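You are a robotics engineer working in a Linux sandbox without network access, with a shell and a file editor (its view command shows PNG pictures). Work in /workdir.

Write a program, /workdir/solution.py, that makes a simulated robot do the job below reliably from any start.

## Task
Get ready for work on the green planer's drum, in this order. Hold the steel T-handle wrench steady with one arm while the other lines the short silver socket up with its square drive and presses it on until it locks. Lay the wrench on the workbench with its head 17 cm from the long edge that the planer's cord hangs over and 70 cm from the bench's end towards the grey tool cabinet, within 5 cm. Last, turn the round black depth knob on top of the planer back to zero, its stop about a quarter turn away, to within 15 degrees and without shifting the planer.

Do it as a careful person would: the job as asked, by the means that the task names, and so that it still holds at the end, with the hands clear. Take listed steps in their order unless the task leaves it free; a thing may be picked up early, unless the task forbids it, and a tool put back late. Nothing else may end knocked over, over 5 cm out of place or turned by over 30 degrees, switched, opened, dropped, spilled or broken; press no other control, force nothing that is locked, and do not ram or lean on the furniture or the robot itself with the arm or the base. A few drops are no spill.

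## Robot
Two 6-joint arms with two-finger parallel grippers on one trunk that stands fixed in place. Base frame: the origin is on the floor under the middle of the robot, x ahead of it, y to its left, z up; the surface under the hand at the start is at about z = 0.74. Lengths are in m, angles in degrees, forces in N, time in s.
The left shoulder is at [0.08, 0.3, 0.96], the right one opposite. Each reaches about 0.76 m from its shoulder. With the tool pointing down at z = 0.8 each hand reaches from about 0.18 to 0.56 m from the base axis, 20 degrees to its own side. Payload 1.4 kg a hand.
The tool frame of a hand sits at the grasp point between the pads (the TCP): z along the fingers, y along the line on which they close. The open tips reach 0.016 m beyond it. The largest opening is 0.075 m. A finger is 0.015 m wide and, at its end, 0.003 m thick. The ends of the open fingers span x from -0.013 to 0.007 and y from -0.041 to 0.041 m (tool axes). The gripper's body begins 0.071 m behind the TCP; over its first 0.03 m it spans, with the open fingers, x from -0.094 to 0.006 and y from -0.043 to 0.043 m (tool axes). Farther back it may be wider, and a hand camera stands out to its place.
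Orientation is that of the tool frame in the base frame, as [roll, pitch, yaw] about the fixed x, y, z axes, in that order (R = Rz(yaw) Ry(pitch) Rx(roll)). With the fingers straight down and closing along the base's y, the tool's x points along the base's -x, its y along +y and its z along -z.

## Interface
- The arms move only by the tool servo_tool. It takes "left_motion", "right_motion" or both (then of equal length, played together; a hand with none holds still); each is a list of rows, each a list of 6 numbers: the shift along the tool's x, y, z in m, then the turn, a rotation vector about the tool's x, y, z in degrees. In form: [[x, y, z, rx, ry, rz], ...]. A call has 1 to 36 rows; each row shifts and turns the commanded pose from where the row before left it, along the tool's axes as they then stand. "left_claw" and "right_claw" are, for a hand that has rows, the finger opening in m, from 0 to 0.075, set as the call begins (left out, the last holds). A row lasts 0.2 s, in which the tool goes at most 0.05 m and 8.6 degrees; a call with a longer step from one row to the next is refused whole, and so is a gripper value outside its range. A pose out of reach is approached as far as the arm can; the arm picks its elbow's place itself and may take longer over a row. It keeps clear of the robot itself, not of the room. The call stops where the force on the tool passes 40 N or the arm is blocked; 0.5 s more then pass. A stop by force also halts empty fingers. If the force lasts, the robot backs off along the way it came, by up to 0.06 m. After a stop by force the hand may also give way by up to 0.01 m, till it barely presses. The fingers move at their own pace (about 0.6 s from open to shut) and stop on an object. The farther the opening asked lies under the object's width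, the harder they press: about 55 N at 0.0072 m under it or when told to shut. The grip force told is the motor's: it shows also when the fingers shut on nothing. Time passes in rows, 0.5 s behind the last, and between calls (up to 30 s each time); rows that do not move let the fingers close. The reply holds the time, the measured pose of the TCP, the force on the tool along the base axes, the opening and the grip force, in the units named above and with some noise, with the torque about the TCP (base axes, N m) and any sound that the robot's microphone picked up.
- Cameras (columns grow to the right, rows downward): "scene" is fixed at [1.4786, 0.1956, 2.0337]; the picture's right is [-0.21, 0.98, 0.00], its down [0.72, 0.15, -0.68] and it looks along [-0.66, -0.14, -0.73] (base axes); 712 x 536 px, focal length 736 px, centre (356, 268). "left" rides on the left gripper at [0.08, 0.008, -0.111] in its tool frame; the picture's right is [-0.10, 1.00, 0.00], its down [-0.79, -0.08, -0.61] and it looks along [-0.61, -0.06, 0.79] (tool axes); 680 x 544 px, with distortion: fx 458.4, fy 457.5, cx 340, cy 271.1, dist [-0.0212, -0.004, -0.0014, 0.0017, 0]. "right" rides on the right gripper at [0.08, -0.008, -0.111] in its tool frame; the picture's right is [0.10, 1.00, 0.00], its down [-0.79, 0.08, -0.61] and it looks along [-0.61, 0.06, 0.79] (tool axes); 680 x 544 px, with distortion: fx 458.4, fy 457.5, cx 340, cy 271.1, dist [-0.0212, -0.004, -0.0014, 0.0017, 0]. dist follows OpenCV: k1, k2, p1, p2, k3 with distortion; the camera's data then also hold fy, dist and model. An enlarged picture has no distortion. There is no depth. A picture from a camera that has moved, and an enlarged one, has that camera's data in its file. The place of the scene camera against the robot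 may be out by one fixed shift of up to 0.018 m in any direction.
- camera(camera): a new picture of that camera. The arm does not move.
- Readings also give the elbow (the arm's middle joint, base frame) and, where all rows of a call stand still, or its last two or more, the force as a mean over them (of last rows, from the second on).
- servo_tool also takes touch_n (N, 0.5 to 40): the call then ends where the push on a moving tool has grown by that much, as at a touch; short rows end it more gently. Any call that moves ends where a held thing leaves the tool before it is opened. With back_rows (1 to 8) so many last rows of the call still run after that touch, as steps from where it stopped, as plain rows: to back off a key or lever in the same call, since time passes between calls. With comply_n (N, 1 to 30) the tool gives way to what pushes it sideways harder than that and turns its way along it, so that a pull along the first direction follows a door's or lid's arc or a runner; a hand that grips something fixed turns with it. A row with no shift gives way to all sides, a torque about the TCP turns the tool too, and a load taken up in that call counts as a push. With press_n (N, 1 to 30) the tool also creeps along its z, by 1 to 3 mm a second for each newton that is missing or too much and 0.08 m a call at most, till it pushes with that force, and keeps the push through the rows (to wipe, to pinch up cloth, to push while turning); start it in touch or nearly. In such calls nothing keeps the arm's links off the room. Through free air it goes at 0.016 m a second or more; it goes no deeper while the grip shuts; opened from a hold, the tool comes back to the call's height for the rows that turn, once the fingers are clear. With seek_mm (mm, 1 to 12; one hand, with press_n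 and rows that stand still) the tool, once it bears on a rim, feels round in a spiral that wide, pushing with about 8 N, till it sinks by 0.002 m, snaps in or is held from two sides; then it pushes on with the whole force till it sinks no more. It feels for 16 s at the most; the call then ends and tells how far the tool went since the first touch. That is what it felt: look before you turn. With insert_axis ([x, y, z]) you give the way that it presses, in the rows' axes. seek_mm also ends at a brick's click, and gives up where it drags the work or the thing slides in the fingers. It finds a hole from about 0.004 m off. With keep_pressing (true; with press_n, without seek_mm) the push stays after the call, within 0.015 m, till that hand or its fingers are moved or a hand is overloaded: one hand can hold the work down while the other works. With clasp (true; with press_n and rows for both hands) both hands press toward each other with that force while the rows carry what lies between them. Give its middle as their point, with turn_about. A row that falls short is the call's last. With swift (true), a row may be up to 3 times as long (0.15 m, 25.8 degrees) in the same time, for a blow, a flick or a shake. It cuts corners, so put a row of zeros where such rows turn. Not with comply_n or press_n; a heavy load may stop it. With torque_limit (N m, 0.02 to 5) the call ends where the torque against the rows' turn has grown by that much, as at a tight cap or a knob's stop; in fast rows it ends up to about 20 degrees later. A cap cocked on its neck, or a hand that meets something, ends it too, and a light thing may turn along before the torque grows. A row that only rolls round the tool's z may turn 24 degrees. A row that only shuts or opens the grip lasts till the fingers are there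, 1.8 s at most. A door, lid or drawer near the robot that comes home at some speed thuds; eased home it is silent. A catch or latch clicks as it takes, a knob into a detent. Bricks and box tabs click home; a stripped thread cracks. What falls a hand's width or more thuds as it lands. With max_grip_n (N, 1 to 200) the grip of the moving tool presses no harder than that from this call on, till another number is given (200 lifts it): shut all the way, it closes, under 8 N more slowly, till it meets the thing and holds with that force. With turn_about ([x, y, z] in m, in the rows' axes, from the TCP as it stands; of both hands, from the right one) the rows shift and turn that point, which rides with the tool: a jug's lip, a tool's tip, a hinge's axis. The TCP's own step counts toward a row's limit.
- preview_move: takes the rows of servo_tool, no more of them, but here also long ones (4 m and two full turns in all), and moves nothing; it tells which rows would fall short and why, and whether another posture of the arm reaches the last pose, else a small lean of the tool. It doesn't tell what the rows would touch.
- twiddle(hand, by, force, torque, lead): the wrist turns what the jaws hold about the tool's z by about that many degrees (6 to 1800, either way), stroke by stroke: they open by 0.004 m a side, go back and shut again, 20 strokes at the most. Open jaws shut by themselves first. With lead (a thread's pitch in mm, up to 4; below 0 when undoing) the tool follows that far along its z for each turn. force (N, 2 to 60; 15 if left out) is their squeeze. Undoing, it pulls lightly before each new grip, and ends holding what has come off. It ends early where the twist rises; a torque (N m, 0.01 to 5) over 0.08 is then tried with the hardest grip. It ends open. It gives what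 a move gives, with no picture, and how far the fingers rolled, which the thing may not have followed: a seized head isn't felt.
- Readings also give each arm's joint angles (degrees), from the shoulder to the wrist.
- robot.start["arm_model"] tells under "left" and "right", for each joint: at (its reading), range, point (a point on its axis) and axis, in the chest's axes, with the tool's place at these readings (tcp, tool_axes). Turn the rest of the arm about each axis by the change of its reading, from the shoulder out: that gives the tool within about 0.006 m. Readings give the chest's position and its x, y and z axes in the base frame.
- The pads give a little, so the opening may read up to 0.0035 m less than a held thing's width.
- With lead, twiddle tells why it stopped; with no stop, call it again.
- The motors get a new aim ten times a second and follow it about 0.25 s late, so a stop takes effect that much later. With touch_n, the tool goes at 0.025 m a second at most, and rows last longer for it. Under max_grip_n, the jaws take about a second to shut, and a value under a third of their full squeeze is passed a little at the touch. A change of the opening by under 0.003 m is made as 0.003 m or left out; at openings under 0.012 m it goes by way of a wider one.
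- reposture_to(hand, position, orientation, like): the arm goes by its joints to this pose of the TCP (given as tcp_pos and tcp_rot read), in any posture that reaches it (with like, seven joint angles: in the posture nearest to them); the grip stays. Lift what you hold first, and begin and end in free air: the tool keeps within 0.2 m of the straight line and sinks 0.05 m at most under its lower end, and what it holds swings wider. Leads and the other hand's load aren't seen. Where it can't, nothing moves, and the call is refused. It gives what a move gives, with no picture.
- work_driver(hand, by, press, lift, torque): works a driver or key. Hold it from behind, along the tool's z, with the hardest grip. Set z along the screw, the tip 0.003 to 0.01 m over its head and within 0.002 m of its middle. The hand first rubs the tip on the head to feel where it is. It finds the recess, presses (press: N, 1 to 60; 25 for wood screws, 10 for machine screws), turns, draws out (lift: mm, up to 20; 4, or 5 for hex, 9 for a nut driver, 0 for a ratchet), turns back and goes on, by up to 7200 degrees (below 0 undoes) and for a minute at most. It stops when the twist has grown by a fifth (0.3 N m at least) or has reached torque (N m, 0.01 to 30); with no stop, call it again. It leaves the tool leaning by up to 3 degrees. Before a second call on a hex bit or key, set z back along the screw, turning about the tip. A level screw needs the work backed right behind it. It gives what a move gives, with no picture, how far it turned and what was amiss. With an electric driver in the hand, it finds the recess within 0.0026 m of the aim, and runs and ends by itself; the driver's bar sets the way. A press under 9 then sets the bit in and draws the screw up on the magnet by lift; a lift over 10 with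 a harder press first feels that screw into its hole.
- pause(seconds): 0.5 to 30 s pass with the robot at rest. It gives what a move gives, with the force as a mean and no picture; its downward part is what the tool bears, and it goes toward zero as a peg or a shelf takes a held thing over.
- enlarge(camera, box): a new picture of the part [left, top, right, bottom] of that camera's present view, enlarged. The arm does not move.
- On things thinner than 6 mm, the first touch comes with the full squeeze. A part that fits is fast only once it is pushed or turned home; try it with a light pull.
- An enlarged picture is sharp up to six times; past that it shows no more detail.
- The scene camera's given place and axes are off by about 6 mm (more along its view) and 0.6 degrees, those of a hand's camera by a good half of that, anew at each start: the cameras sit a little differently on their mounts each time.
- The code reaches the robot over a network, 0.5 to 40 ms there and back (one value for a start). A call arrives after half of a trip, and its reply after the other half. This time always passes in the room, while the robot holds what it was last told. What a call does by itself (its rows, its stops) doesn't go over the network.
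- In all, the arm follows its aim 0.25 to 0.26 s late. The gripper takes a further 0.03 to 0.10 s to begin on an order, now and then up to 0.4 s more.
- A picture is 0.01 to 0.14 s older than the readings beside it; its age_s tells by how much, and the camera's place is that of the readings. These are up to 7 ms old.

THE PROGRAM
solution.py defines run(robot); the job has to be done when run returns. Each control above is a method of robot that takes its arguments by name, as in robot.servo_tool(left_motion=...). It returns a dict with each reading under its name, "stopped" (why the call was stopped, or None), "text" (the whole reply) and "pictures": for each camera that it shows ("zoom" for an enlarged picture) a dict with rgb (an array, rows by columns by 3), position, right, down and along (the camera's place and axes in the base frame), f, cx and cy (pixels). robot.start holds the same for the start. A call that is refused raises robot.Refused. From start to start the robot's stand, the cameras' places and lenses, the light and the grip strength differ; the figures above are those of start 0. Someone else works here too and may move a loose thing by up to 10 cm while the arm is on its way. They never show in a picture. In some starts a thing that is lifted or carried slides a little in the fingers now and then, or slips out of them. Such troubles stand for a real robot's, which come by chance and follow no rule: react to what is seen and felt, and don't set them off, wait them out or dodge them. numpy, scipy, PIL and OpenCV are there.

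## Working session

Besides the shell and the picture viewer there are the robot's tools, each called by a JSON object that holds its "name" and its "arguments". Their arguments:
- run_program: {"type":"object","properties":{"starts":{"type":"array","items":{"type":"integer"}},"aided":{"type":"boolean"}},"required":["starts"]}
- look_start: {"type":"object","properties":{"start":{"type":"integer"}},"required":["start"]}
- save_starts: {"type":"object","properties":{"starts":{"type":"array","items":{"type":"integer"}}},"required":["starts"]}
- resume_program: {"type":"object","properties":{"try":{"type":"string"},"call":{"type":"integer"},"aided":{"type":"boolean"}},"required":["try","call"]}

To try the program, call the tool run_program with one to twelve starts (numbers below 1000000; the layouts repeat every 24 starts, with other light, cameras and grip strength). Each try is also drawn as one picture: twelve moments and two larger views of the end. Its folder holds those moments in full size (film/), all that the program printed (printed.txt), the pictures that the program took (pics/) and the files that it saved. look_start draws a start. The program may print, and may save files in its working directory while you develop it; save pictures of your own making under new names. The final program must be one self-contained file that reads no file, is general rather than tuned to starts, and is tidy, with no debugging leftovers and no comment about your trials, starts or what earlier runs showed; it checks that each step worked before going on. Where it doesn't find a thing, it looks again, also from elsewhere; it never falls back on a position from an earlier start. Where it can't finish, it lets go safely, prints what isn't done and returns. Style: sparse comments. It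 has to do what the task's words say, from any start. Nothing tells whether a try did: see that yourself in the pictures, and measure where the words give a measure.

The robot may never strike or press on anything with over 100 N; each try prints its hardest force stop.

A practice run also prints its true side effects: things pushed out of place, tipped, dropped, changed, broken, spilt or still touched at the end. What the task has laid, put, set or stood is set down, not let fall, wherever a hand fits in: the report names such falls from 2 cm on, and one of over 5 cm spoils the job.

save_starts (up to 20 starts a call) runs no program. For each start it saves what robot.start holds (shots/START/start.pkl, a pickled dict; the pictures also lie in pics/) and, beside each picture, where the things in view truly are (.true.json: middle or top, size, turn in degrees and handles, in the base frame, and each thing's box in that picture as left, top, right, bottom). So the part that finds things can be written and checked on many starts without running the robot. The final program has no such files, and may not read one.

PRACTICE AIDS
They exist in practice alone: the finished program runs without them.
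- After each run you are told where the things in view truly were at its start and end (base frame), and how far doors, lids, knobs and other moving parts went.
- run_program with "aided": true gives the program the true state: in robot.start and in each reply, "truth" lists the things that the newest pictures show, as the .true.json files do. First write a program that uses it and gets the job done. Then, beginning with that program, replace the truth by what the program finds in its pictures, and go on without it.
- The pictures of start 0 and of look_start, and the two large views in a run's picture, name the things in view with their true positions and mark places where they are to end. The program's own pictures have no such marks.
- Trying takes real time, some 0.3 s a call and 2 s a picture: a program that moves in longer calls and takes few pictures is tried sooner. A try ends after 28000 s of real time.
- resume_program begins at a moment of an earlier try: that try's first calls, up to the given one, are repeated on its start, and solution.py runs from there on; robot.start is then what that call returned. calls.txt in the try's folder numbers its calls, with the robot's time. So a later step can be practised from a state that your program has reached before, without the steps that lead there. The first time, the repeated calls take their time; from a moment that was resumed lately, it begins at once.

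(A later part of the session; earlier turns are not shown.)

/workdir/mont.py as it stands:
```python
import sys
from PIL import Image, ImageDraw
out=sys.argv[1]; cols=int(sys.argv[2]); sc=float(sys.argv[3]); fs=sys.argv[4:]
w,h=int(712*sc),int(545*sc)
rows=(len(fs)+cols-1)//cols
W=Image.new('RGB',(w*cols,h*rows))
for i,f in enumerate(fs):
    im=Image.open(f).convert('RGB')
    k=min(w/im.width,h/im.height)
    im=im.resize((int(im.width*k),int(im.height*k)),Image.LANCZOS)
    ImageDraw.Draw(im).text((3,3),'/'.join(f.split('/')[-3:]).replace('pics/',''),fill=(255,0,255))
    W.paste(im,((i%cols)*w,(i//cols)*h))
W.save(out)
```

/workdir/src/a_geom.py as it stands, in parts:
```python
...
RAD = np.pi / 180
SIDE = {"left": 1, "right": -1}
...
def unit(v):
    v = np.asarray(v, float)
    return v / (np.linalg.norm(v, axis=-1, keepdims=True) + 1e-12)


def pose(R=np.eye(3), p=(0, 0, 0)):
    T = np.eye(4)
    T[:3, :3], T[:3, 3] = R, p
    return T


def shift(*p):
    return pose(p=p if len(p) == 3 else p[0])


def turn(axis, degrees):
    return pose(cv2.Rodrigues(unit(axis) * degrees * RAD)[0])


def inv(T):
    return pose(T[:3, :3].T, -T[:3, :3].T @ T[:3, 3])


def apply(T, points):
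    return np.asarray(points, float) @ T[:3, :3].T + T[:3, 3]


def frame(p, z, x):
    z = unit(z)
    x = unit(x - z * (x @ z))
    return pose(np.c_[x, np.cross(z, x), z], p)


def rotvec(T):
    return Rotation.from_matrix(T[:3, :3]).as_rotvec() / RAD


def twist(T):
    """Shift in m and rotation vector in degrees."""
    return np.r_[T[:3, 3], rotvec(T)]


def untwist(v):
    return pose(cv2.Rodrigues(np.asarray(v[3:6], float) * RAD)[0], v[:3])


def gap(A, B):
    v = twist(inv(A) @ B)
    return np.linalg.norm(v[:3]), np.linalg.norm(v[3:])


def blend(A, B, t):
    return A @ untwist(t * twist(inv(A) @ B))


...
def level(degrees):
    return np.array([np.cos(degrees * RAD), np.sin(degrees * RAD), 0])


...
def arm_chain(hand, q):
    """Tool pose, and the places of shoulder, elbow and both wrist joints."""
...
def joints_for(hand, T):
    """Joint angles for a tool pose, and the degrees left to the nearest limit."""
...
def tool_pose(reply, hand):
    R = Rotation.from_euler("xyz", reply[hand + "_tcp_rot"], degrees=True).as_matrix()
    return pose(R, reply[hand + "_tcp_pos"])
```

```bash
cd /workdir; cat > src/dev_log.py <<'EOF'


import pickle
np.set_printoptions(precision=4, suppress=True, linewidth=170)


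class Logged:
    """Development wrapper: records every call."""
    def __init__(self, robot):
        self.r, self.Refused, self.start = robot, robot.Refused, robot.start
        self.log = [("start", {}, self.slim(robot.start))]
        self.truth = {}
        self.note(robot.start)

    def note(self, out):
        for t in out.get("truth") or []:
            self.truth[t["name"]] = t

    def slim(self, out):
        o = dict(out)
        o["pictures"] = {k: {a: b for a, b in p.items() if a != "rgb"} for k, p in out.get("pictures", {}).items()}
        return o

    def __getattr__(self, name):
        def call(**kw):
            out = getattr(self.r, name)(**kw)
            self.note(out)
            self.log.append((name, kw, self.slim(out)))
            return out
        return call

    def save(self):
        pickle.dump(self.log, open("log.pkl", "wb"))
EOF
cat > src/x_exp1.py <<'EOF'


class B:
    def __init__(s, robot):
        s.r = robot; s.last = robot.start
    def T(s, h): return tool_pose(s.last, h)
    def servo(s, **kw):
        s.last = s.r.servo_tool(**kw)
        if s.last['stopped']: print('STOP', s.last['stopped'])
        return s.last
    def go(s, h, G, fix=1, **kw):
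        for it in range(fix + 1):
            A = s.T(h)
            d, a = gap(A, G)
            n = int(max(d / 0.025, a / 5)) + 1
            if d > 0.12 or a > 25:
                q0, q1 = joints_for(h, A)[0], joints_for(h, G)[0]
                n = int(n * 1.4)
                P = [arm_chain(h, q0 + (q1 - q0) * t)[0] for t in np.linspace(0, 1, n + 1)]
            else:
                P = [blend(A, G, t) for t in np.linspace(0, 1, n + 1)]
            rows = [twist(inv(a) @ b).tolist() for a, b in zip(P, P[1:])]
            for i in range(0, len(rows), 36):
                s.servo(**{h + '_motion': rows[i:i + 36]}, **kw)
            print('go', h, it, 'left over', twist(inv(s.T(h)) @ G) * [1e3, 1e3, 1e3, 1, 1, 1], 'F', s.last[h + '_force'])
    def zoom(s, cam, Xw, half):
        p = s.r.camera(camera=cam)['pictures'][cam] if cam != 'scene' else s.r.start['pictures']['scene']
        d = np.array(Xw) - p['position']
        u, v = p['cx'] + p['f'] * (d @ p['right']) / (d @ p['along']), p['cy'] + p['f'] * (d @ p['down']) / (d @ p['along'])
        return s.r.enlarge(camera=cam, box=[int(u - half), int(v - half * .8), int(u + half), int(v + half * .8)])


def slant(p, az, phi):
    return shift(np.array(p)) @ turn(Z, az) @ turn(Y, 180 - phi)


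def run(robot):
    robot = Logged(robot)
    try:
        main(robot)
    finally:
        robot.save()
EOF
cat > src/x_main.py <<'EOF'


def main(robot):
    b = B(robot)
    h = 'left'
    T0 = b.T(h)
    for i in range(3):
        b.servo(left_motion=[[0] * 6])
        print('zero', twist(inv(T0) @ b.T(h)) * [1e3, 1e3, 1e3, 1, 1, 1])
    L = frame([0.40, 0.04, 0.93], -Y, -X)
    R = frame([0.40, -0.04, 0.93], Y, -X)
    print(joints_for('left', L), joints_for('right', R))
    b.go('left', L, 2)
    b.go('right', R @ turn(Z, -60) , 2)
    b.zoom('scene', [0.4, 0, 0.93], 120)
    robot.camera(camera='left'); robot.camera(camera='right')
    for ax in range(3):
        T0 = b.T(h)
        for st in [1] * 6 + [-1] * 8:
            row = [0] * 6; row[ax] = st * 0.001
            b.servo(left_motion=[row])
            print('step', ax, st, (twist(inv(T0) @ b.T(h)) * [1e3, 1e3, 1e3, 1, 1, 1]).round(1), b.last['left_force'])
    b.go('right', slant([0.36, -0.2, 0.9], 0, 0), 0)
    b.go('left', frame([0.36, -0.03, 0.86], -Y, -X) , 0)
    b.go('right', frame([0.36, -0.12, 1.0], unit([0, .6, -.8]), -X), 0)
    robot.camera(camera='right')
    b.go('right', slant([0.36, -0.3, 0.9], 0, 0), 0)
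    # stiffness
    for tilt in (0, 40):
        G = shift(0.40, 0.08, 0.80) @ turn(X, -tilt) @ slant([0, 0, 0], 0, 0)
        b.go('left', shift(0, 0, 0.08) @ G, 0, left_claw=0.0)
        b.go('left', G, 1)
        b.go('left', shift(0, 0, -0.03) @ G, 0)
        T0 = b.T(h)
        for i in range(16):
            b.servo(left_motion=[[*(T0[:3, :3].T @ [0, 0, -0.003]), 0, 0, 0], [0] * 6, [0] * 6])
            print('press', i, (b.T(h)[:3, 3] * 1e3).round(1), rotvec(inv(T0) @ b.T(h)).round(1), b.last['left_mean force'], b.last['left_joint angles'])
            if b.last['stopped'] or b.last['left_mean force'][2] > 25: break
        b.go('left', shift(0, 0, 0.05) @ G, 0)
EOF
cat src/a_geom.py src/dev_log.py src/x_exp1.py src/x_main.py > solution.py
```

```text
(no output)
```

{"name": "run_program", "arguments": {"starts": [0], "aided": true}}

```text
start 0: the program ran to its end; ended at 115 s after 101 calls; force stops 0; side effects: none; picture: runs/005_start0/film.png
truly, at the start (base frame, m): sliding t-handle middle [0.543, -0.157, 0.781], turned -45.0 degrees; workbench middle top [0.55, 0.03, 0.74], turned -90.0 degrees; planer depth knob middle [0.633, 0.222, 0.814], turned to 90.0 degrees (shut 0.0, open 240.0); ten millimetre socket middle [0.47, -0.3, 0.762], turned -90.0 degrees; try square middle [0.381, 0.384, 0.744], turned 48.0 degrees; t-handle bar middle [0.543, -0.154, 0.788], slid to -0.0 (shut 0.115, open -0.111); steel parts dish middle [0.55, -0.15, 0.761], turned -90.0 degrees; electric planer middle [0.624, 0.358, 0.813], turned -89.0 degrees; planer front shoe middle [0.633, 0.228, 0.744], slid to 0.0007 (shut 0.0, open 0.002); wax tin lid middle [0.55, -0.65, 0.767], turned -90.0 degrees; wax tin middle [0.55, -0.65,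 0.755], turned -90.0 degrees; clamp bolt middle [0.698, 0.049, 0.745], turned -64.0 degrees
truly, at the end (base frame, m): sliding t-handle middle [0.543, -0.157, 0.781], turned -45.0 degrees; workbench middle top [0.55, 0.03, 0.74], turned -90.0 degrees; planer depth knob middle [0.633, 0.222, 0.814], turned to 89.9 degrees (shut 0.0, open 240.0); ten millimetre socket middle [0.47, -0.3, 0.762], turned -90.0 degrees; try square middle [0.383, 0.385, 0.744], turned 48.0 degrees; t-handle bar middle [0.543, -0.154, 0.788], slid to -0.0 (shut 0.115, open -0.111); steel parts dish middle [0.55, -0.15, 0.761], turned -90.0 degrees; planer front shoe middle [0.633, 0.227, 0.744], slid to 0.0007 (shut 0.0, open 0.002); clamp bolt middle [0.698, 0.049, 0.745], turned -64.0 degrees; electric planer middle [0.624, 0.358, 0.813], turned -89.0 degrees; wax tin lid middle [0.55, -0.65, 0.767], turned -90.0 degrees; wax tin middle [0.55, -0.65, 0.755], turned -90.0 degrees
truly, parts that move: planer depth knob turns from 0 (shut) to 240 (open) degrees: 90 at the start, 89.9 to 90 on the way, 89.9 at the end; t-handle bar slides from 115 (shut) to -111 (open) mm: -0 at the start, -0 to -0 on the way, -0 at the end; planer front shoe slides from 0 (shut) to 2 (open) mm: 0.7 at the start, 0.7 to 0.7 on the way, 0.7 at the end; planer trigger slides from 0 (shut) to 7 (open) mm: -0 at the start, -0 to -0 on the way, -0 at the end
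7]
press 14 [400.8  78.2 755. ] [-0.1  0.1  0. ] [-4.91, 3.39, 14.33] [30.0, 51.8, 0.0, 82.5, 45.8, 90.1, 29.8]
press 15 [400.9  78.2 754.8] [-0.2  0.2  0. ] [-4.72, 3.34, 15.82] [30.0, 51.9, 0.0, 82.3, 46.0, 90.1, 29.8]
go left 0 left over [ -4.9204  -3.7459 -44.3343   0.5991  -1.0005   0.0948] F [1.6, -0.6, -2.3]
go left 0 left over [ 1.2731  3.061  -0.7067  0.399   0.0256  0.4993] F [3.1, -0.7, -1.3]
go left 0 left over [ 2.304   5.4112  5.4287 -0.5039  0.951  -1.1981] F [-4.7, 1.2, 0.7]
go left 1 left over [-1.0017 -1.6036 -1.1335 -0.1    -0.1287 -0.1531] F [-4.6, -0.1, 1.4]
go left 0 left over [ 2.5167  3.129   1.525  -0.3     0.2293 -0.1934] F [0.2, -0.4, 2.7]
press 0 [401.8  78.8 770.1] [-0.1  0.1 -0.2] [-2.12, 0.23, 2.38] [16.4, 44.8, 0.0, 104.0, 17.6, 51.8, 21.2]
press 1 [401.4  78.8 766.7] [-0.1  0.2 -0.3] [-2.2, 0.43, 2.03] [16.4, 45.3, 0.0, 104.0, 17.1, 51.8, 21.3]
press 2 [401.6  79.3 763.8] [-0.1  0.2 -0.4] [-1.42, 0.46, 2.63] [16.4, 45.8, 0.0, 104.0, 16.8, 51.8, 21.3]
press 3 [401.9  78.8 761.2] [-0.   0.  -0.3] [0.1, 0.35, 2.01] [16.4, 46.1, 0.0, 104.0, 16.1, 51.8, 21.3]
press 4 [401.3  79.1 757.7] [-0.1  0.2 -0.4] [-2.14, 0.3, 2.33] [16.4, 46.7, 0.0, 104.0, 15.8, 51.8, 21.3]
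press 5 [401.5  78.9 756.9] [-0.   0.2 -0.4] [-2.98, 0.77, 3.98] [16.4, 46.9, 0.0, 104.0, 15.6, 51.7, 21.3]
press 6 [401.3  78.6 756.7] [ 0.3  0.3 -0.5] [-3.0, 1.18, 5.27] [16.3, 47.0, 0.0, 104.0, 15.5, 51.4, 21.3]
press 7 [400.6  78.3 756.5] [ 0.9  0.5 -0.6] [-4.37, 1.61, 5.91] [16.2, 47.3, 0.0, 104.0, 15.3, 50.6, 21.3]
press 8 [400.3  78.  756.3] [ 1.3  0.6 -0.7] [-4.56, 2.38, 7.38] [16.1, 47.4, 0.0, 104.0, 15.2, 50.3, 21.4]
press 9 [400.2  78.  756. ] [ 1.7  0.7 -0.9] [-4.96, 2.74, 8.55] [16.0, 47.6, 0.0, 104.0, 15.0, 49.8, 21.4]
press 10 [400.4  78.1 755.5] [ 2.3  1.  -1.3] [-5.85, 4.1, 9.47] [15.7, 48.0, 0.0, 103.8, 15.1, 49.1, 21.4]
press 11 [400.4  78.2 755.3] [ 2.5  1.1 -1.4] [-5.94, 4.24, 10.1] [15.6, 48.2, 0.0, 103.7, 15.1, 48.8, 21.4]
press 12 [400.2  78.5 754.9] [ 3.   1.3 -1.7] [-4.75, 5.67, 11.71] [15.5, 48.5, 0.0, 103.6, 15.1, 48.3, 21.5]
press 13 [400.2  78.6 754.7] [ 3.2  1.3 -1.8] [-4.96, 5.8, 12.22] [15.4, 48.6, 0.0, 103.6, 15.0, 48.0, 21.6]
press 14 [400.2  78.5 754.1] [ 3.6  1.5 -2.3] [-6.49, 7.2, 14.14] [15.2, 48.9, 0.0, 103.5, 15.0, 47.6, 21.8]
press 15 [400.2  78.5 753.9] [ 3.9  1.7 -2.5] [-5.95, 7.64, 15.07] [15.1, 49.1, 0.0, 103.4, 15.0, 47.2, 21.8]
go left 0 left over [ -6.7677 -16.8319 -32.8843   3.8937   0.3561  -1.1678] F [4.8, 0.0, -3.5]
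```

```bash
cd /workdir; head -80 runs/005_start0/printed.txt | cut -c1-150; ls runs/005_start0 runs/005_start0/pics | grep -v json; python3 mont.py view/a.png 2 1.0 $(ls runs/005_start0/pics/*.png | tail -4)
```

```text
zero [-0.0014 -0.2     0.0011  0.      0.      0.    ]
zero [-0.0014 -0.2     0.0011  0.      0.      0.    ]
zero [-0.0014 -0.2     0.0011  0.      0.      0.    ]
(array([-13.6778,  43.3784, 121.9471, -75.3255,  76.3222, -90.    ]), np.float64(11.677776115085635)) (array([ 13.6778,  43.3784, 121.9471, -75.3255, 
go left 0 left over [ 3.035   3.3641 -0.5307  0.1043  0.7006 -0.6994] F [2.2, -0.1, 0.7]
go left 1 left over [ 0.1003  0.7024  0.4965 -0.3001 -0.1003 -0.0997] F [0.0, 1.0, 2.4]
go left 2 left over [-0.1005 -1.1995  0.3019 -0.1    -0.1     0.0001] F [-0.9, -0.5, -0.2]
go right 0 left over [ 4.9174  0.794  -0.1351 -0.4084  0.3451  0.7006] F [1.0, 0.3, 2.9]
go right 1 left over [ 0.3098 -0.0628  0.1003 -0.0134 -0.0498  0.1   ] F [0.1, -0.8, 2.2]
go right 2 left over [ 0.2597 -0.15    0.1003 -0.0134 -0.05    0.    ] F [0.5, 0.2, 2.0]
step 0 1 [ 1.7  2.6  0.3 -0.4  0.1 -0.6] [2.4, 0.3, -2.6]
step 0 1 [ 2.6  3.5 -0.3 -0.4  0.1 -0.8] [1.9, -0.4, -2.0]
step 0 1 [ 2.6  3.5 -0.1 -0.4  0.1 -0.9] [1.7, 0.5, -0.8]
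step 0 1 [ 4.2  4.8 -0.2 -0.5  0.1 -1.2] [1.9, -0.8, -2.4]
step 0 1 [ 5.   5.3 -0.3 -0.5  0.1 -1.4] [2.8, 0.0, -2.5]
step 0 1 [ 6.5  6.5 -0.7 -0.6  0.1 -1.7] [4.0, -0.7, -2.4]
step 0 -1 [ 6.4  6.5 -0.8 -0.6  0.1 -1.7] [2.7, 0.6, -3.3]
step 0 -1 [ 6.3  6.5 -1.  -0.6  0.1 -1.7] [1.3, -0.6, -2.3]
step 0 -1 [ 6.   6.4 -1.3 -0.6  0.1 -1.7] [-0.8, -1.1, -1.2]
step 0 -1 [ 5.5  6.1 -1.1 -0.6  0.1 -1.6] [-3.7, 1.4, 1.1]
step 0 -1 [ 4.4  5.1 -1.  -0.5  0.1 -1.3] [-2.7, 0.9, 1.0]
step 0 -1 [ 3.7  4.3 -0.6 -0.5  0.1 -1.2] [-1.8, 0.8, -1.4]
step 0 -1 [ 3.6  4.3 -0.6 -0.5  0.1 -1.1] [-0.8, -0.3, -1.4]
step 0 -1 [ 2.4  3.3 -0.8 -0.4  0.2 -1. ] [-1.5, -0.2, 0.5]
step 1 1 [0.1 0.2 0.2 0.  0.  0. ] [-3.0, 0.9, 1.0]
step 1 1 [-0.   0.1  0.4 -0.  -0.   0.1] [-2.4, -0.3, 2.0]
step 1 1 [-0.3  0.2  0.1 -0.  -0.   0.1] [-3.8, 0.8, 2.1]
step 1 1 [-0.9  1.7  0.   0.   0.   0. ] [-2.1, -0.4, 2.8]
step 1 1 [-1.5  2.3  0.1  0.   0.   0. ] [-2.0, 0.0, 1.7]
step 1 1 [-1.4  3.2  0.6 -0.1  0.  -0.1] [-2.4, 0.8, 3.2]
step 1 -1 [-1.2  3.1  1.  -0.1  0.1 -0.1] [-2.6, -0.4, 1.5]
step 1 -1 [-1.6  2.9  0.6 -0.   0.  -0.1] [-1.7, 1.9, 2.4]
step 1 -1 [-1.7  2.8  0.5  0.   0.   0. ] [-0.6, -0.5, -0.8]
step 1 -1 [-1.9  2.3  0.2  0.   0.   0. ] [0.0, -0.3, -1.5]
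step 1 -1 [-1.9  2.3  0.3  0.   0.   0. ] [-0.3, -1.3, -0.1]
step 1 -1 [-1.9  2.3  0.3 -0.1  0.  -0.1] [-0.6, -0.6, -1.5]
step 1 -1 [-1.9  2.2  0.3 -0.1  0.  -0.4] [1.5, -0.5, -3.5]
step 1 -1 [-1.7  1.6  0.3 -0.1  0.  -0.4] [0.5, 0.5, -2.2]
step 2 1 [ 0.4 -0.2  1.1 -0.   0.1 -0.1] [0.5, 0.3, -3.0]
step 2 1 [ 0.6 -0.3  1.5 -0.   0.2 -0.1] [0.3, -0.2, -1.9]
step 2 1 [ 1.  -0.5  1.9 -0.   0.2 -0.1] [1.0, 1.1, -2.1]
step 2 1 [ 1.2 -0.6  2.3 -0.   0.2  0. ] [0.2, 0.7, -1.7]
step 2 1 [ 1.4 -0.5  4.  -0.1  0.3  0. ] [-0.7, 0.5, -1.3]
step 2 1 [ 1.4 -0.6  4.9 -0.   0.3  0. ] [-1.7, 1.4, -0.9]
step 2 -1 [ 1.3 -0.7  4.6 -0.   0.3  0.1] [-0.4, 0.8, -1.6]
step 2 -1 [ 1.2 -0.7  4.4 -0.   0.3  0.1] [0.5, 0.7, -0.9]
step 2 -1 [ 0.7 -0.9  3.6 -0.   0.2  0.1] [0.2, -0.4, -1.5]
step 2 -1 [ 0.7 -0.9  3.6 -0.   0.2  0.1] [0.4, 0.6, -1.4]
step 2 -1 [ 0.3 -0.9  2.9 -0.   0.1  0.1] [0.8, -0.4, -1.1]
step 2 -1 [ 0.2 -1.   2.9 -0.   0.1  0.1] [1.4, -0.7, -1.3]
step 2 -1 [ 0.  -0.8  1.8 -0.   0.1  0.1] [1.3, -1.1, -2.0]
step 2 -1 [-0.3 -1.   0.4 -0.   0.1  0.1] [4.2, -1.7, -3.0]
go right 0 left over [-4.9528  1.6818 -9.733  -0.0026 -1.5     0.2   ] F [0.7, -0.4, -2.5]
go left 0 left over [-0.1209  4.279   4.0219  0.3    -0.3    -0.0008] F [-2.6, 0.9, 3.4]
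go right 0 left over [ 2.121  -1.5495 -2.2539 -0.6695 -0.2173  0.4613] F [1.6, 0.3, -2.4]
go right 0 left over [ 0.8786 -2.3571  8.8438  0.9979  1.2017 -0.1895] F [1.5, 1.3, 1.6]
go left 0 left over [-2.2178  0.1799 -9.6197 -0.0022 -0.5     0.5   ] F [5.3, -3.0, -2.4]
go left 0 left over [ 6.0619  3.8394 13.6811 -0.9999  1.5    -0.0131] F [-0.4, -0.1, 1.7]
go left 1 left over [-0.0016 -0.8986 -0.8016  0.1     0.0001 -0.1   ] F [-6.1, 3.9, 1.7]
go left 0 left over [ 0.3072  0.9984  1.0995 -0.0003  0.1    -0.3   ] F [-1.8, 0.2, 1.5]
press 0 [400.4  78.9 768.1] [ 0.  -0.1 -0. ] [-1.32, 1.18, 1.54] [30.0, 49.9, 0.0, 82.6, 47.3, 90.1, 29.7]
press 1 [400.1  79.3 764.1] [-0.1  0.2 -0.1] [-1.31, 0.71, 1.77] [29.9, 50.5, 0.0, 82.6, 47.0, 90.1, 29.7]
press 2 [400.6  78.8 761.5] [-0.1  0.  -0.1] [-1.15, 1.23, 1.91] [29.9, 50.8, 0.0, 82.8, 46.4, 90.1, 29.7]
press 3 [400.2  78.9 758.1] [-0.1  0.1 -0.1] [-1.12, 0.65, 2.17] [30.0, 51.2, 0.0, 82.8, 46.1, 90.1, 29.7]
press 4 [401.1  78.6 757.2] [-0.   0.  -0.1] [-0.89, 0.12, 2.9] [29.9, 51.3, 0.0, 82.8, 45.8, 90.1, 29.7]
press 5 [401.1  78.3 757. ] [ 0.  -0.1 -0. ] [0.63, -0.07, 4.42] [30.0, 51.3, 0.0, 82.8, 45.7, 90.1, 29.7]
press 6 [401.3  78.7 756.8] [-0.  -0.1 -0.1] [-0.34, 0.13, 5.87] [29.9, 51.4, 0.0, 82.8, 45.7, 90.1, 29.7]
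press 7 [401.2  78.9 756.5] [-0.  -0.1 -0.1] [-3.18, 1.82, 6.63] [29.9, 51.4, 0.0, 82.8, 45.7, 90.1, 29.7]
press 8 [400.9  78.4 756.4] [-0.  -0.1 -0.1] [-2.84, 2.02, 7.57] [30.0, 51.4, 0.0, 82.8, 45.6, 90.1, 29.7]
press 9 [401.   78.6 756.1] [-0.   0.  -0.1] [-2.73, 1.91, 8.92] [29.9, 51.5, 0.0, 82.8, 45.6, 90.1, 29.7]
press 10 [401.   78.4 755.9] [-0.1  0.  -0.1] [-5.26, 3.24, 9.93] [30.0, 51.6, 0.0, 82.6, 45.8, 90.1, 29.7]
press 11 [400.8  78.1 755.8] [-0.1  0.   0. ] [-1.63, 0.92, 11.38] [30.0, 51.6, 0.0, 82.6, 45.8, 90.1, 29.7]
press 12 [400.7  78.  755.6] [-0.1  0.1  0. ] [-2.54, 1.77, 12.61] [30.0, 51.6, 0.0, 82.6, 45.7, 90.1, 29.8]
press 13 [400.9  78.3 755.4] [-0.1  0.1 -0.1] [-3.16, 2.1, 13.55] [30.0, 51.7, 0.0, 82.6, 45.7, 90.1, 29.7]
press 14 [400.8  78.2 755. ] [-0.1  0.1  0. ] [-4.91, 3.39, 14.33] [30.0, 51.8, 0.0, 82.5, 45.8, 90.1, 29.8]
press 15 [400.9  78.2 754.8] [-0.2  0.2  0. ] [-4.72, 3.34, 15.82] [30.0, 51.9, 0.0, 82.3, 46.0, 90.1, 29.8]
go left 0 left over [ -4.9204  -3.7459 -44.3343   0.5991  -1.0005   0.0948] F [1.6, -0.6, -2.3]
go left 0 left over [ 1.2731  3.061  -0.7067  0.399   0.0256  0.4993] F [3.1, -0.7, -1.3]
go left 0 left over [ 2.304   5.4112  5.4287 -0.5039  0.951  -1.1981] F [-4.7, 1.2, 0.7]
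go left 1 left over [-1.0017 -1.6036 -1.1335 -0.1    -0.1287 -0.1531] F [-4.6, -0.1, 1.4]
runs/005_start0:
calls.txt
film
film.png
log.pkl
pics
printed.txt
solution.py

runs/005_start0/pics:
000_left.png
000_right.png
000_scene.png
012_zoom.png
013_left.png
014_right.png
067_right.png
```

View /workdir/view/a.png

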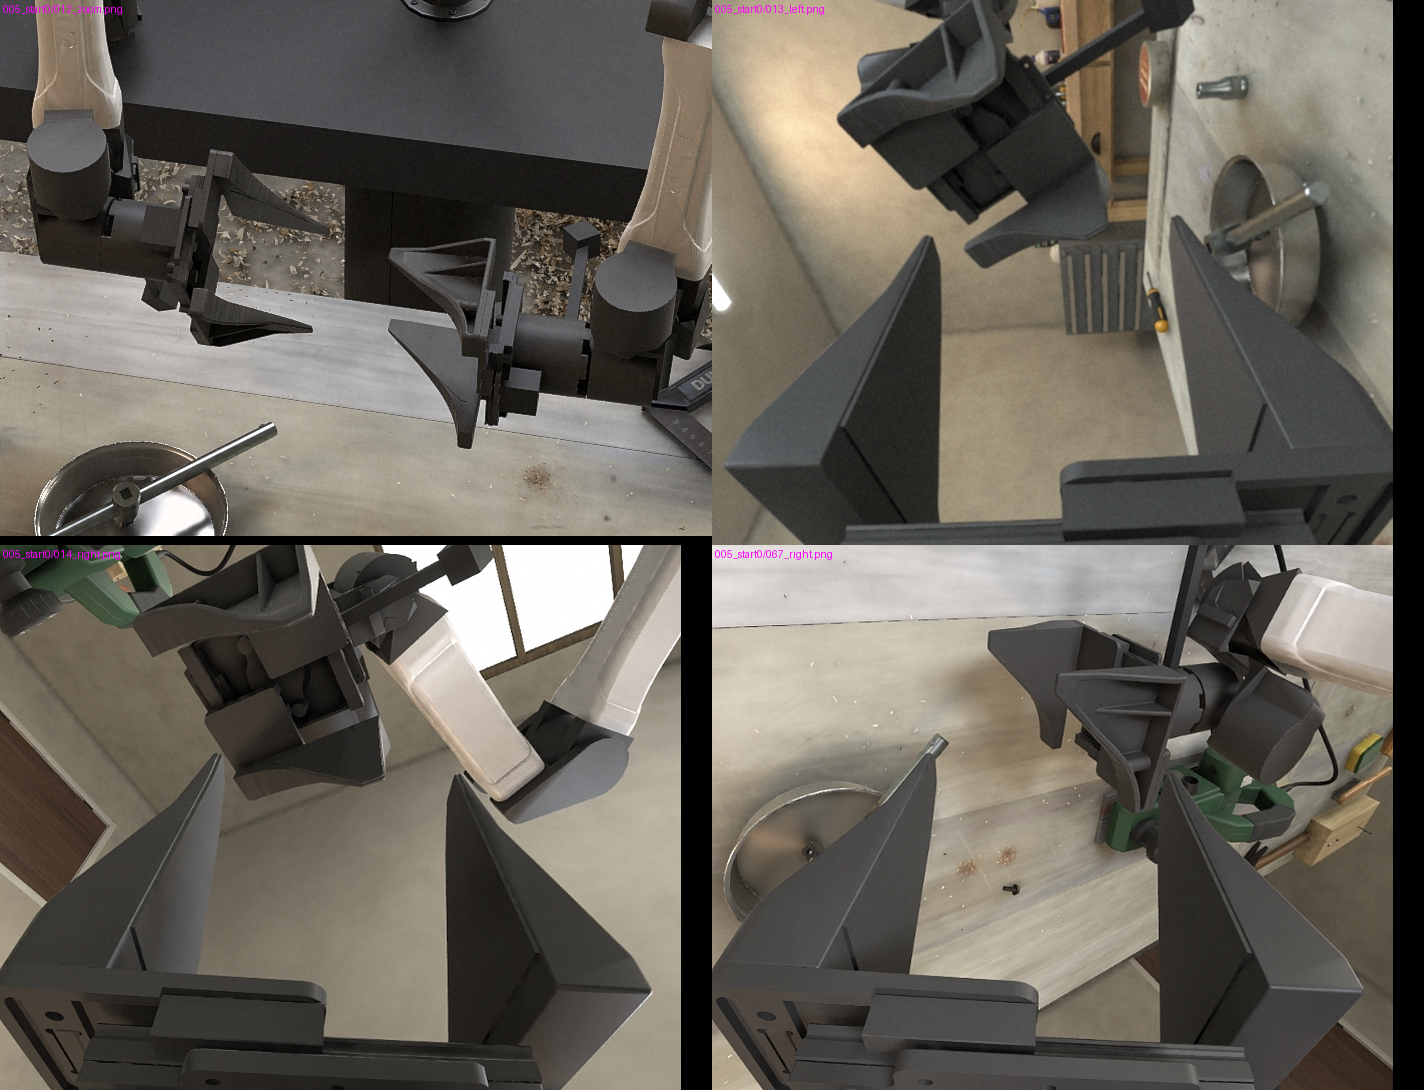

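```bash
cd /workdir; cat > k2.py <<'EOF'
exec(open('src/a_geom.py').read())
np.set_printoptions(precision=0,suppress=True,linewidth=150)
# assembly frame A: origin at drive shoulder, z = drive direction, x = towards wrench hand's camera
for (x,y,z,az,el) in [(0.40,0,0.93,90,0),(0.42,0,0.95,80,0),(0.42,0,0.95,100,0),(0.42,0,0.95,90,15),(0.42,0,0.95,100,15),(0.42,0,0.90,90,25),(0.42,0,0.95,90,-15)]:
    d=level(az)*np.cos(el*RAD)+Z*np.sin(el*RAD)
    A=frame([x,y,z],d,np.cross(Z,d))
    R=A@shift(0,0,-0.021)@turn(Y,-15)
    print((x,y,z,az,el),'R',*joints_for('right',R), [round(joints_for('right',A@turn(Z,r)@shift(0,0,-0.021)@turn(Y,-15))[1]) for r in (-45,-20,20,45)])
    for th in (15,30):
        print('    L th',th,[ (r,round(joints_for('left',A@turn(Z,r)@turn(X,180)@shift(0,0,-0.042)@turn(Y,-th))[1])) for r in range(-135,136,22)])
    print(A[:3,1])
EOF
python3 k2.py
```

```text
(0.4, 0, 0.93, 90, 0) R [ 17.  39. 132. -82. -58.  90.] 6.21833645347057 [-20, -6, 17, 3]
    L th 15 [(-135, -69), (-113, -59), (-91, -48), (-69, -37), (-47, -24), (-25, -11), (-3, 3), (19, 18), (41, 7), (63, -3), (85, -14), (107, -24), (129, -34)]
    L th 30 [(-135, -90), (-113, -80), (-91, -69), (-69, -57), (-47, -43), (-25, -26), (-3, -5), (19, 20), (41, 12), (63, 5), (85, 0), (107, -2), (129, 0)]
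[ 0. -0.  1.]
(0.42, 0, 0.95, 80, 0) R [ 19.  34. 136. -79. -46.  90.] 8.577031186253947 [-12, -1, 14, -3]
    L th 15 [(-135, -89), (-113, -105), (-91, -63), (-69, -46), (-47, -27), (-25, -7), (-3, 15), (19, 16), (41, 15), (63, 14), (85, 13), (107, 12), (129, 9)]
    L th 30 [(-135, -93), (-113, -103), (-91, -69), (-69, -56), (-47, -39), (-25, -18), (-3, 7), (19, 26), (41, 23), (63, 22), (85, 21), (107, 21), (129, -7)]
[ 0. -0.  1.]
(0.42, 0, 0.95, 100, 0) R [ 16.  41. 119. -70. -69.  90.] 18.216797791103943 [-20, 1, 18, 16]
    L th 15 [(-135, -36), (-113, -36), (-91, -32), (-69, -25), (-47, -16), (-25, -5), (-3, 6), (19, 15), (41, 1), (63, -14), (85, -30), (107, -47), (129, -57)]
    L th 30 [(-135, -77), (-113, -67), (-91, -58), (-69, -49), (-47, -37), (-25, -21), (-3, -1), (19, 17), (41, 5), (63, -6), (85, -15), (107, -22), (129, -26)]
[0. 0. 1.]
(0.42, 0, 0.95, 90, 15) R [  17.   55.  122. -112.  -54.  115.] -24.34366741268569 [-43, -33, -16, -27]
    L th 15 [(-135, 4), (-113, 7), (-91, 12), (-69, 18), (-47, 23), (-25, 27), (-3, 31), (19, 33), (41, 30), (63, 17), (85, 4), (107, -10), (129, -24)]
    L th 30 [(-135, -82), (-113, -66), (-91, -41), (-69, -22), (-47, -3), (-25, 18), (-3, 38), (19, 38), (41, 27), (63, 16), (85, 7), (107, -2), (129, -9)]
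[-0. -0.  1.]
(0.42, 0, 0.95, 100, 15) R [  16.   60.  110. -115.  -64.  126.] -27.3885403838393 [-47, -36, -18, -32]
    L th 15 [(-135, 14), (-113, 19), (-91, 21), (-69, 23), (-47, 30), (-25, 38), (-3, 41), (19, 34), (41, 18), (63, 3), (85, -13), (107, -30), (129, -48)]
    L th 30 [(-135, -54), (-113, -39), (-91, -29), (-69, -18), (-47, -4), (-25, 14), (-3, 31), (19, 30), (41, 17), (63, 4), (85, -8), (107, -18), (129, -27)]
[ 0. -0.  1.]
(0.42, 0, 0.9, 90, 25) R [  19.   77.  107. -131.  -48.  127.] -42.94569625818747 [-56, -49, -38, -43]
    L th 15 [(-135, 8), (-113, 13), (-91, 17), (-69, 22), (-47, 28), (-25, 33), (-3, 37), (19, 41), (41, 38), (63, 22), (85, 7), (107, -9), (129, -25)]
    L th 30 [(-135, -43), (-113, -37), (-91, -12), (-69, 1), (-47, 15), (-25, 31), (-3, 40), (19, 45), (41, 32), (63, 19), (85, 7), (107, -4), (129, -15)]
[-0. -0.  1.]
(0.42, 0, 0.95, 90, -15) R [ 17.  23. 123. -31. -54.  65.] 33.69983131304264 [26, 31, 35, 24]
    L th 15 [(-135, -77), (-113, -71), (-91, -64), (-69, -56), (-47, -48), (-25, -39), (-3, -29), (19, -20), (41, -25), (63, -40), (85, -57), (107, -42), (129, -33)]
    L th 30 [(-135, -99), (-113, -78), (-91, -71), (-69, -64), (-47, -55), (-25, -43), (-3, -28), (19, -9), (41, -8), (63, -14), (85, -16), (107, -7), (129, 8)]
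[0. 0. 1.]
```

```bash
cd /workdir; cat > k2.py <<'EOF'
exec(open('src/a_geom.py').read())
np.set_printoptions(precision=0,suppress=True,linewidth=150)
import itertools
for ph,th in ((15,15),(15,25),(20,30)):
  res=[]
  for x,y,z,az,el,wr in itertools.product((0.42,0.47,0.52),(-0.04,0.0,0.04),(0.9,0.96,1.02),(80,90,100),(-10,0,10),(0,20)):
    d=level(az)*np.cos(el*RAD)+Z*np.sin(el*RAD)
    A=frame([x,y,z],d,np.cross(Z,d))
    mr=joints_for('right',A@turn(Z,wr)@shift(0,0,-0.021)@turn(Y,-ph))[1]
    if mr<12: continue
    rs=list(range(-45,136,15))
    m=[joints_for('left',A@turn(Z,r)@turn(X,180)@shift(0,0,-0.042)@turn(Y,-th))[1] for r in rs]
    best=max((min(m[i:i+7]),rs[i]) for i in range(len(rs)-6))
    res.append((round(min(mr,best[0]),1),round(mr),best[1],(x,y,z,az,el,wr)))
  res.sort(reverse=True)
  print(ph,th); [print('  ',r) for r in res[:5]]; [print('  z<=.96 wr0',r) for r in [r for r in res if r[3][2]<1 and r[3][5]==0][:4]]
EOF
python3 k2.py
```

```text
15 15
   (np.float64(15.0), 28, -30, (0.52, -0.04, 1.02, 80, 0, 0))
   (np.float64(15.0), 16, -30, (0.52, -0.04, 1.02, 80, 0, 20))
   (np.float64(13.9), 25, -15, (0.42, 0.0, 1.02, 80, 0, 0))
   (np.float64(13.9), 14, -15, (0.42, 0.0, 1.02, 80, 0, 20))
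   (np.float64(13.4), 28, -15, (0.47, 0.0, 1.02, 80, 0, 0))
  z<=.96 wr0 (np.float64(13.1), 18, 0, (0.47, 0.0, 0.96, 80, 0, 0))
  z<=.96 wr0 (np.float64(13.0), 25, -15, (0.52, 0.0, 0.96, 80, 0, 0))
  z<=.96 wr0 (np.float64(13.0), 16, 0, (0.52, 0.0, 0.9, 80, 0, 0))
  z<=.96 wr0 (np.float64(12.6), 24, -15, (0.52, -0.04, 0.96, 80, 0, 0))
15 25
   (np.float64(21.6), 28, 0, (0.47, 0.0, 1.02, 80, 0, 0))
   (np.float64(21.6), 28, -15, (0.52, 0.0, 1.02, 80, 0, 0))
   (np.float64(20.9), 25, 0, (0.42, 0.0, 1.02, 80, 0, 0))
   (np.float64(19.7), 27, 0, (0.42, 0.04, 1.02, 80, 0, 0))
   (np.float64(19.3), 20, 0, (0.47, 0.04, 0.96, 80, 0, 0))
  z<=.96 wr0 (np.float64(19.3), 20, 0, (0.47, 0.04, 0.96, 80, 0, 0))
  z<=.96 wr0 (np.float64(17.6), 18, 0, (0.47, 0.0, 0.96, 80, 0, 0))
  z<=.96 wr0 (np.float64(17.5), 25, 0, (0.52, 0.0, 0.96, 80, 0, 0))
  z<=.96 wr0 (np.float64(16.7), 24, 0, (0.52, -0.04, 0.96, 80, 0, 0))
20 30
   (np.float64(21.1), 24, 0, (0.42, 0.0, 1.02, 80, 0, 0))
   (np.float64(18.9), 28, -15, (0.52, 0.0, 1.02, 80, 0, 0))
   (np.float64(18.8), 26, 0, (0.42, 0.04, 1.02, 80, 0, 0))
   (np.float64(18.5), 28, 0, (0.47, 0.0, 1.02, 80, 0, 0))
   (np.float64(18.2), 28, -15, (0.52, -0.04, 1.02, 80, 0, 0))
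  z<=.96 wr0 (np.float64(17.7), 21, 0, (0.52, -0.04, 0.96, 80, 0, 0))
  z<=.96 wr0 (np.float64(17.7), 18, 0, (0.47, 0.04, 0.96, 80, 0, 0))
  z<=.96 wr0 (np.float64(15.7), 16, 0, (0.52, 0.04, 0.9, 80, 0, 0))
  z<=.96 wr0 (np.float64(15.7), 16, 0, (0.47, 0.0, 0.96, 80, 0, 0))
```

```bash
cd /workdir; cat > k3.py <<'EOF'
exec(open('src/a_geom.py').read())
import pickle
np.set_printoptions(precision=2,suppress=True,linewidth=150)
log=pickle.load(open('runs/005_start0/log.pkl','rb'))
def jac(h,q):
    T=arm_chain(h,q)[0]; J=np.zeros((6,6))
    for i in range(6):
        dq=np.zeros(6); dq[i]=0.01
        U=arm_chain(h,q+dq)[0]
        J[:3,i]=(U[:3,3]-T[:3,3])/(0.01*RAD); J[3:,i]=rotvec(U@inv(T))/0.01
    return J
h='left'
aim=tool_pose(log[0][2],h); D=[];Tq=[]
for n,kw,o in log[1:]:
    if n!='servo_tool': continue
    for r in kw.get(h+'_motion',[]): aim=aim@untwist(np.array(r))
    q=joints_for(h,tool_pose(o,h))[0]; qa=joints_for(h,aim)[0]
    tau=jac(h,q).T@np.r_[o.get(h+'_mean force',o[h+'_force']),o[h+'_ft_torque']]
    D.append(qa-q);Tq.append(tau)
D=np.array(D);Tq=np.array(Tq)
for i in range(6):
    k=np.polyfit(D[:,i]*RAD,-Tq[:,i],1); print(i,k,np.std(-Tq[:,i]-np.polyval(k,D[:,i]*RAD)),np.percentile(D[:50,i],[5,50,95]),D[:,i].min(),D[:,i].max())
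print(D[[3,4,5,6,7,8]]); print(D[-19:])
EOF
python3 k3.py
```

```text
0 [35.99  0.03] 0.4048260620776267 [-0.17 -0.08  0.19] -1.1420654722840649 0.3455901869199529
1 [68.16 -0.12] 0.38469567801327076 [-0.5  -0.14  0.73] -1.065335940014748 4.2037579650696415
2 [27.23 -0.17] 0.46918126356590295 [-0.66 -0.1   0.42] -0.7553041639358185 1.816612799852166
3 [18.6  -0.01] 0.40221279631612333 [-1.19 -0.43  0.88] -5.664649837172178 0.9164394412867978
4 [18.13 -0.07] 0.27913056291546695 [-0.23  0.15  0.43] -4.447622277813146 0.6932297997209815
5 [2.24 0.01] 0.08962316051055533 [-0.6  -0.33  0.44] -1.0910688405704292 0.6177852656731311
[[-0.01  0.84  0.15 -1.39  0.69 -1.09]
 [-0.08  0.48  0.27  0.05  0.52 -0.02]
 [-0.12  0.05  0.36  0.87  0.38  0.44]
 [-0.09  0.    0.38  0.9   0.31  0.44]
 [-0.09 -0.02  0.38  0.92  0.31  0.44]
 [-0.09 -0.02  0.38  0.92  0.31  0.44]]
[[ 0.18  0.36 -0.34  0.31  0.3  -0.16]
 [ 0.18  0.52  0.18  0.04  0.11 -0.09]
 [ 0.19  0.56  0.1  -0.06  0.17  0.03]
 [ 0.2   0.5   0.08 -0.07  0.15  0.05]
 [ 0.11  0.48  0.13 -0.19  0.12  0.07]
 [ 0.15  0.58  0.02  0.09  0.09  0.14]
 [ 0.14  0.5   0.06 -0.1   0.13  0.12]
 [ 0.13  0.79  0.1  -0.4   0.03  0.13]
 [ 0.08  1.15  0.05 -0.71 -0.29  0.16]
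 [-0.06  1.38  0.07 -1.12 -0.98  0.07]
 [-0.13  1.74 -0.05 -1.33 -1.4   0.1 ]
 [-0.27  2.05 -0.12 -1.59 -1.83  0.2 ]
 [-0.51  2.08  0.16 -2.18 -2.56  0.24]
 [-0.6   2.39  0.25 -2.75 -2.82  0.21]
 [-0.81  2.64  0.19 -3.06 -3.39  0.25]
 [-0.89  3.06  0.07 -3.33 -3.6   0.35]
 [-1.04  3.19  0.2  -3.81 -4.09  0.59]
 [-1.14  3.5   0.24 -4.27 -4.45  0.57]
 [ 0.05 -0.92  0.3  -0.26 -0.44  0.14]]
```

```bash
cd /workdir; cat > src/b_body.py <<'EOF'


# ---------------------------------------------------------------- moving

STIFFNESS = np.array([80, 80, 80, 20, 20, 10]) * RAD    # N m per degree
STICTION = np.array([0.18, 0.5, 0.4, 0.7, 0.35, 0.4])   # degrees by which a joint trails its aim
OPEN = 0.075


class Trouble(Exception):
    pass


def jacobian(hand, q):
    T = arm_chain(hand, q)[0]
    moved = [arm_chain(hand, q + 0.01 * e)[0] for e in np.eye(6)]
    return np.array([np.r_[(U - T)[:3, 3] / RAD, rotvec(U @ inv(T))] for U in moved]).T / 0.01


class Body:
    """Both arms; keeps the commanded poses, since the soft joints come to rest off them."""

    def __init__(self, robot):
        self.robot, self.reply = robot, robot.start
        self.aim = {h: self.tool(h) for h in SIDE}
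        self.trend = {h: np.zeros(6) for h in SIDE}

    def tool(self, hand):
        return tool_pose(self.reply, hand)

    def joints(self, hand):
        return joints_for(hand, self.tool(hand))[0]

    def width(self, hand):
        return self.reply[hand + "_grip_width"]

    def force(self, hand):
        return np.array(self.reply.get(hand + "_mean force", self.reply[hand + "_force"]))

    def play(self, paths, **options):
        """Runs the hands through equally long lists of poses; False if that was cut short."""
        count = len(next(iter(paths.values())))
        for i in range(0, count, 36):
            rows = {}
            for hand, path in paths.items():
                part = [self.aim[hand]] + list(path[i:i + 36])
                rows[hand + "_motion"] = [twist(inv(a) @ b).tolist() for a, b in zip(part, part[1:])]
                step = joints_for(hand, part[-1])[0] - joints_for(hand, part[max(0, len(part) - 5)])[0]
                self.trend[hand] = np.where(abs(step) > 1e-3, np.sign(step), self.trend[hand])
                self.aim[hand] = part[-1]
            self.reply = self.robot.servo_tool(**rows, **options)
            if self.reply["stopped"]:
                print("stopped:", self.reply["stopped"])
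                for hand in paths:
                    self.aim[hand] = self.tool(hand)
                return False
        return True

    def route(self, hand, goal, speed=1.0, straight=True):
        start = self.aim[hand]
        q0, q1 = joints_for(hand, start)[0], joints_for(hand, goal)[0]

        def along(t):
            return blend(start, goal, t) if straight else arm_chain(hand, q0 + t * (q1 - q0))[0]

        probe = [along(t) for t in np.linspace(0, 1, 13)]
        worst = np.max([gap(a, b) for a, b in zip(probe, probe[1:])], axis=0) * 12
        n = int(1.5 * max(worst[0] / 0.04, worst[1] / 8) / speed) + 1
        t = np.arange(1, n + 1) / n
        return [along(s) for s in t * t * (3 - 2 * t)]

    def move(self, hand, goal, speed=1.0, straight=True, **options):
        return self.play({hand: self.route(hand, goal, speed, straight)}, **options)

    def settle(self, hand, goal, tolerance=0.001, tries=5):
        """Nudges the aim, joint by joint, until the readings are at the goal."""
        wanted = joints_for(hand, goal)[0]
        for _ in range(tries):
            distance, angle = gap(self.tool(hand), goal)
            if distance < tolerance and angle < 1000 * tolerance:
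                return True
            error = wanted - self.joints(hand)
            error[abs(error) < [0.03, 0.03, 0.04, 0.1, 0.08, 0.2]] = 0
            step = error + np.sign(error) * STICTION * np.where(error * self.trend[hand] < 0, 1.2, 0)
            if not self.move(hand, arm_chain(hand, joints_for(hand, self.aim[hand])[0] + step)[0]):
                break
        return False

    def claw(self, hand, opening, force=200, rows=4):
        self.play({hand: [self.aim[hand]] * rows}, max_grip_n=force, **{hand + "_claw": opening})
        return self.width(hand)
EOF
cat > src/x_exp1.py <<'EOF'


def zoom(b, cam, Xw, half):
    if cam == 'scene':
        p = b.robot.start['pictures']['scene']
    else:
        p = b.robot.start['pictures'][cam]
        C = b.tool(cam) @ inv(tool_pose(b.robot.start, cam)) @ pose(np.c_[p['right'], p['down'], p['along']], p['position']) if False else None
        C = b.tool(cam) @ MOUNT[cam]
        p = dict(p, position=C[:3, 3], right=C[:3, 0], down=C[:3, 1], along=C[:3, 2])
    d = np.array(Xw) - p['position']
    u, v = p['cx'] + p['f'] * (d @ p['right']) / (d @ p['along']), p['cy'] + p['f'] * (d @ p['down']) / (d @ p['along'])
    H, W = p['rgb'].shape[:2]
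    u = np.clip(u, half, W - half); v = np.clip(v, half * .8, H - half * .8)
    return b.robot.enlarge(camera=cam, box=[int(u - half), int(v - half * .8), int(u + half), int(v + half * .8)])

MOUNT = {h: frame([0.08, 0.008 * s, -0.111], [-0.6098, -0.0639, 0.79] * np.array([1, s, 1]), np.array([-0.1 * s, 0.995, 0])) for h, s in SIDE.items()}


def slant(p, az, phi):
    return shift(np.array(p)) @ turn(Z, az) @ turn(Y, 180 - phi)


def tr(b, *names):
    b.reply = b.robot.pause(seconds=0.5)
    for n in names:
        t = b.robot.truth[n]
        print('   truth', n, {k: t[k] for k in ('centre', 'yaw', 'tilt', 'axis', 'now') if k in t})


def run(robot):
    robot = Logged(robot)
    try:
        main(robot)
    finally:
        robot.save()
SOCK, HEAD, BAR = 'ten millimetre socket', 'sliding t-handle', 't-handle bar'
EOF
cat > src/x_main.py <<'EOF'


def pick(b, h, name, zg, az, phi, op):
    c = np.array(b.robot.truth[name]['centre']); c[2] = zg
    G = slant(c, az, phi)
    b.move(h, shift(0, 0, 0.07) @ G, straight=False, **{h + '_claw': OPEN})
    b.robot.camera(camera=h)
    c = np.array(b.robot.truth[name]['centre']); c[2] = zg
    print('target', c)
    zoom(b, h, c - [0, 0, .015], 70)
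    G = slant(c, az, phi)
    b.move(h, shift(0, 0, 0.025) @ G)
    b.settle(h, shift(0, 0, 0.025) @ G)
    zoom(b, h, c - [0, 0, .015], 80)
    b.move(h, G, **{h + '_claw': op})
    print(b.settle(h, G), gap(b.tool(h), G))
    zoom(b, h, c - [0, 0, .015], 90)
    print('width', b.claw(h, 0.0, rows=6), b.reply[h + '_finger_force'])
    tr(b, name)
    b.move(h, shift(0, 0, 0.06) @ b.aim[h], speed=0.5)
    zoom(b, h, apply(b.tool(h), [0.005, 0, 0.015]), 90)
    tr(b, name)
    print('in hand', apply(inv(b.tool(h)), b.robot.truth[name]['centre']), b.width(h))
    return G


def main(robot):
    b = Body(robot)
    G = pick(b, 'right', SOCK, 0.74 + 0.042, 0, 20, 0.05)
    spot = np.array([0.39, 0.03, 0.782])
    P = slant(spot, 45, 20)
    b.move('right', shift(0, 0, 0.06) @ P, straight=False)
    b.move('right', shift(0, 0, 0.01) @ P); b.settle('right', shift(0, 0, 0.01) @ P)
    b.move('right', shift(0, 0, -0.016) @ b.aim['right'], speed=0.3)
    tr(b, SOCK)
    b.claw('right', 0.045)
    b.move('right', shift(0, 0, 0.09) @ b.aim['right'], speed=0.5)
    tr(b, SOCK)
    pick(b, 'right', BAR, 0.792, -45, 15, 0.05)
    tr(b, HEAD)
    d = level(80)
    A = frame([0.47, 0.02, 0.93], d, np.cross(Z, d))
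    R = A @ shift(0, 0, -0.021) @ turn(Y, -15)
    b.move('right', shift(0, -0.1, 0) @ R, straight=False, speed=0.7)
    tr(b, HEAD, BAR)
    pick(b, 'left', SOCK, 0.782, -45, 25, 0.05)
    L = A @ turn(Z, 0) @ turn(X, 180) @ shift(0, 0, -0.042) @ turn(Y, -25)
    b.move('left', shift(0.08 * d) @ L, straight=False, speed=0.7)
    b.move('right', R); b.settle('right', R)
    b.move('left', shift(0.03 * d) @ L); b.settle('left', shift(0.03 * d) @ L)
    tr(b, HEAD, BAR, SOCK)
    for h in SIDE:
        robot.camera(camera=h)
        zoom(b, h, apply(A, [0, 0, 0.02]), 90)
    zoom(b, 'scene', apply(A, [0, 0, 0.02]), 60)
    print(b.reply['text'])
EOF
cat src/a_geom.py src/b_body.py src/dev_log.py src/x_exp1.py src/x_main.py > solution.py
```

```text
(no output)
```

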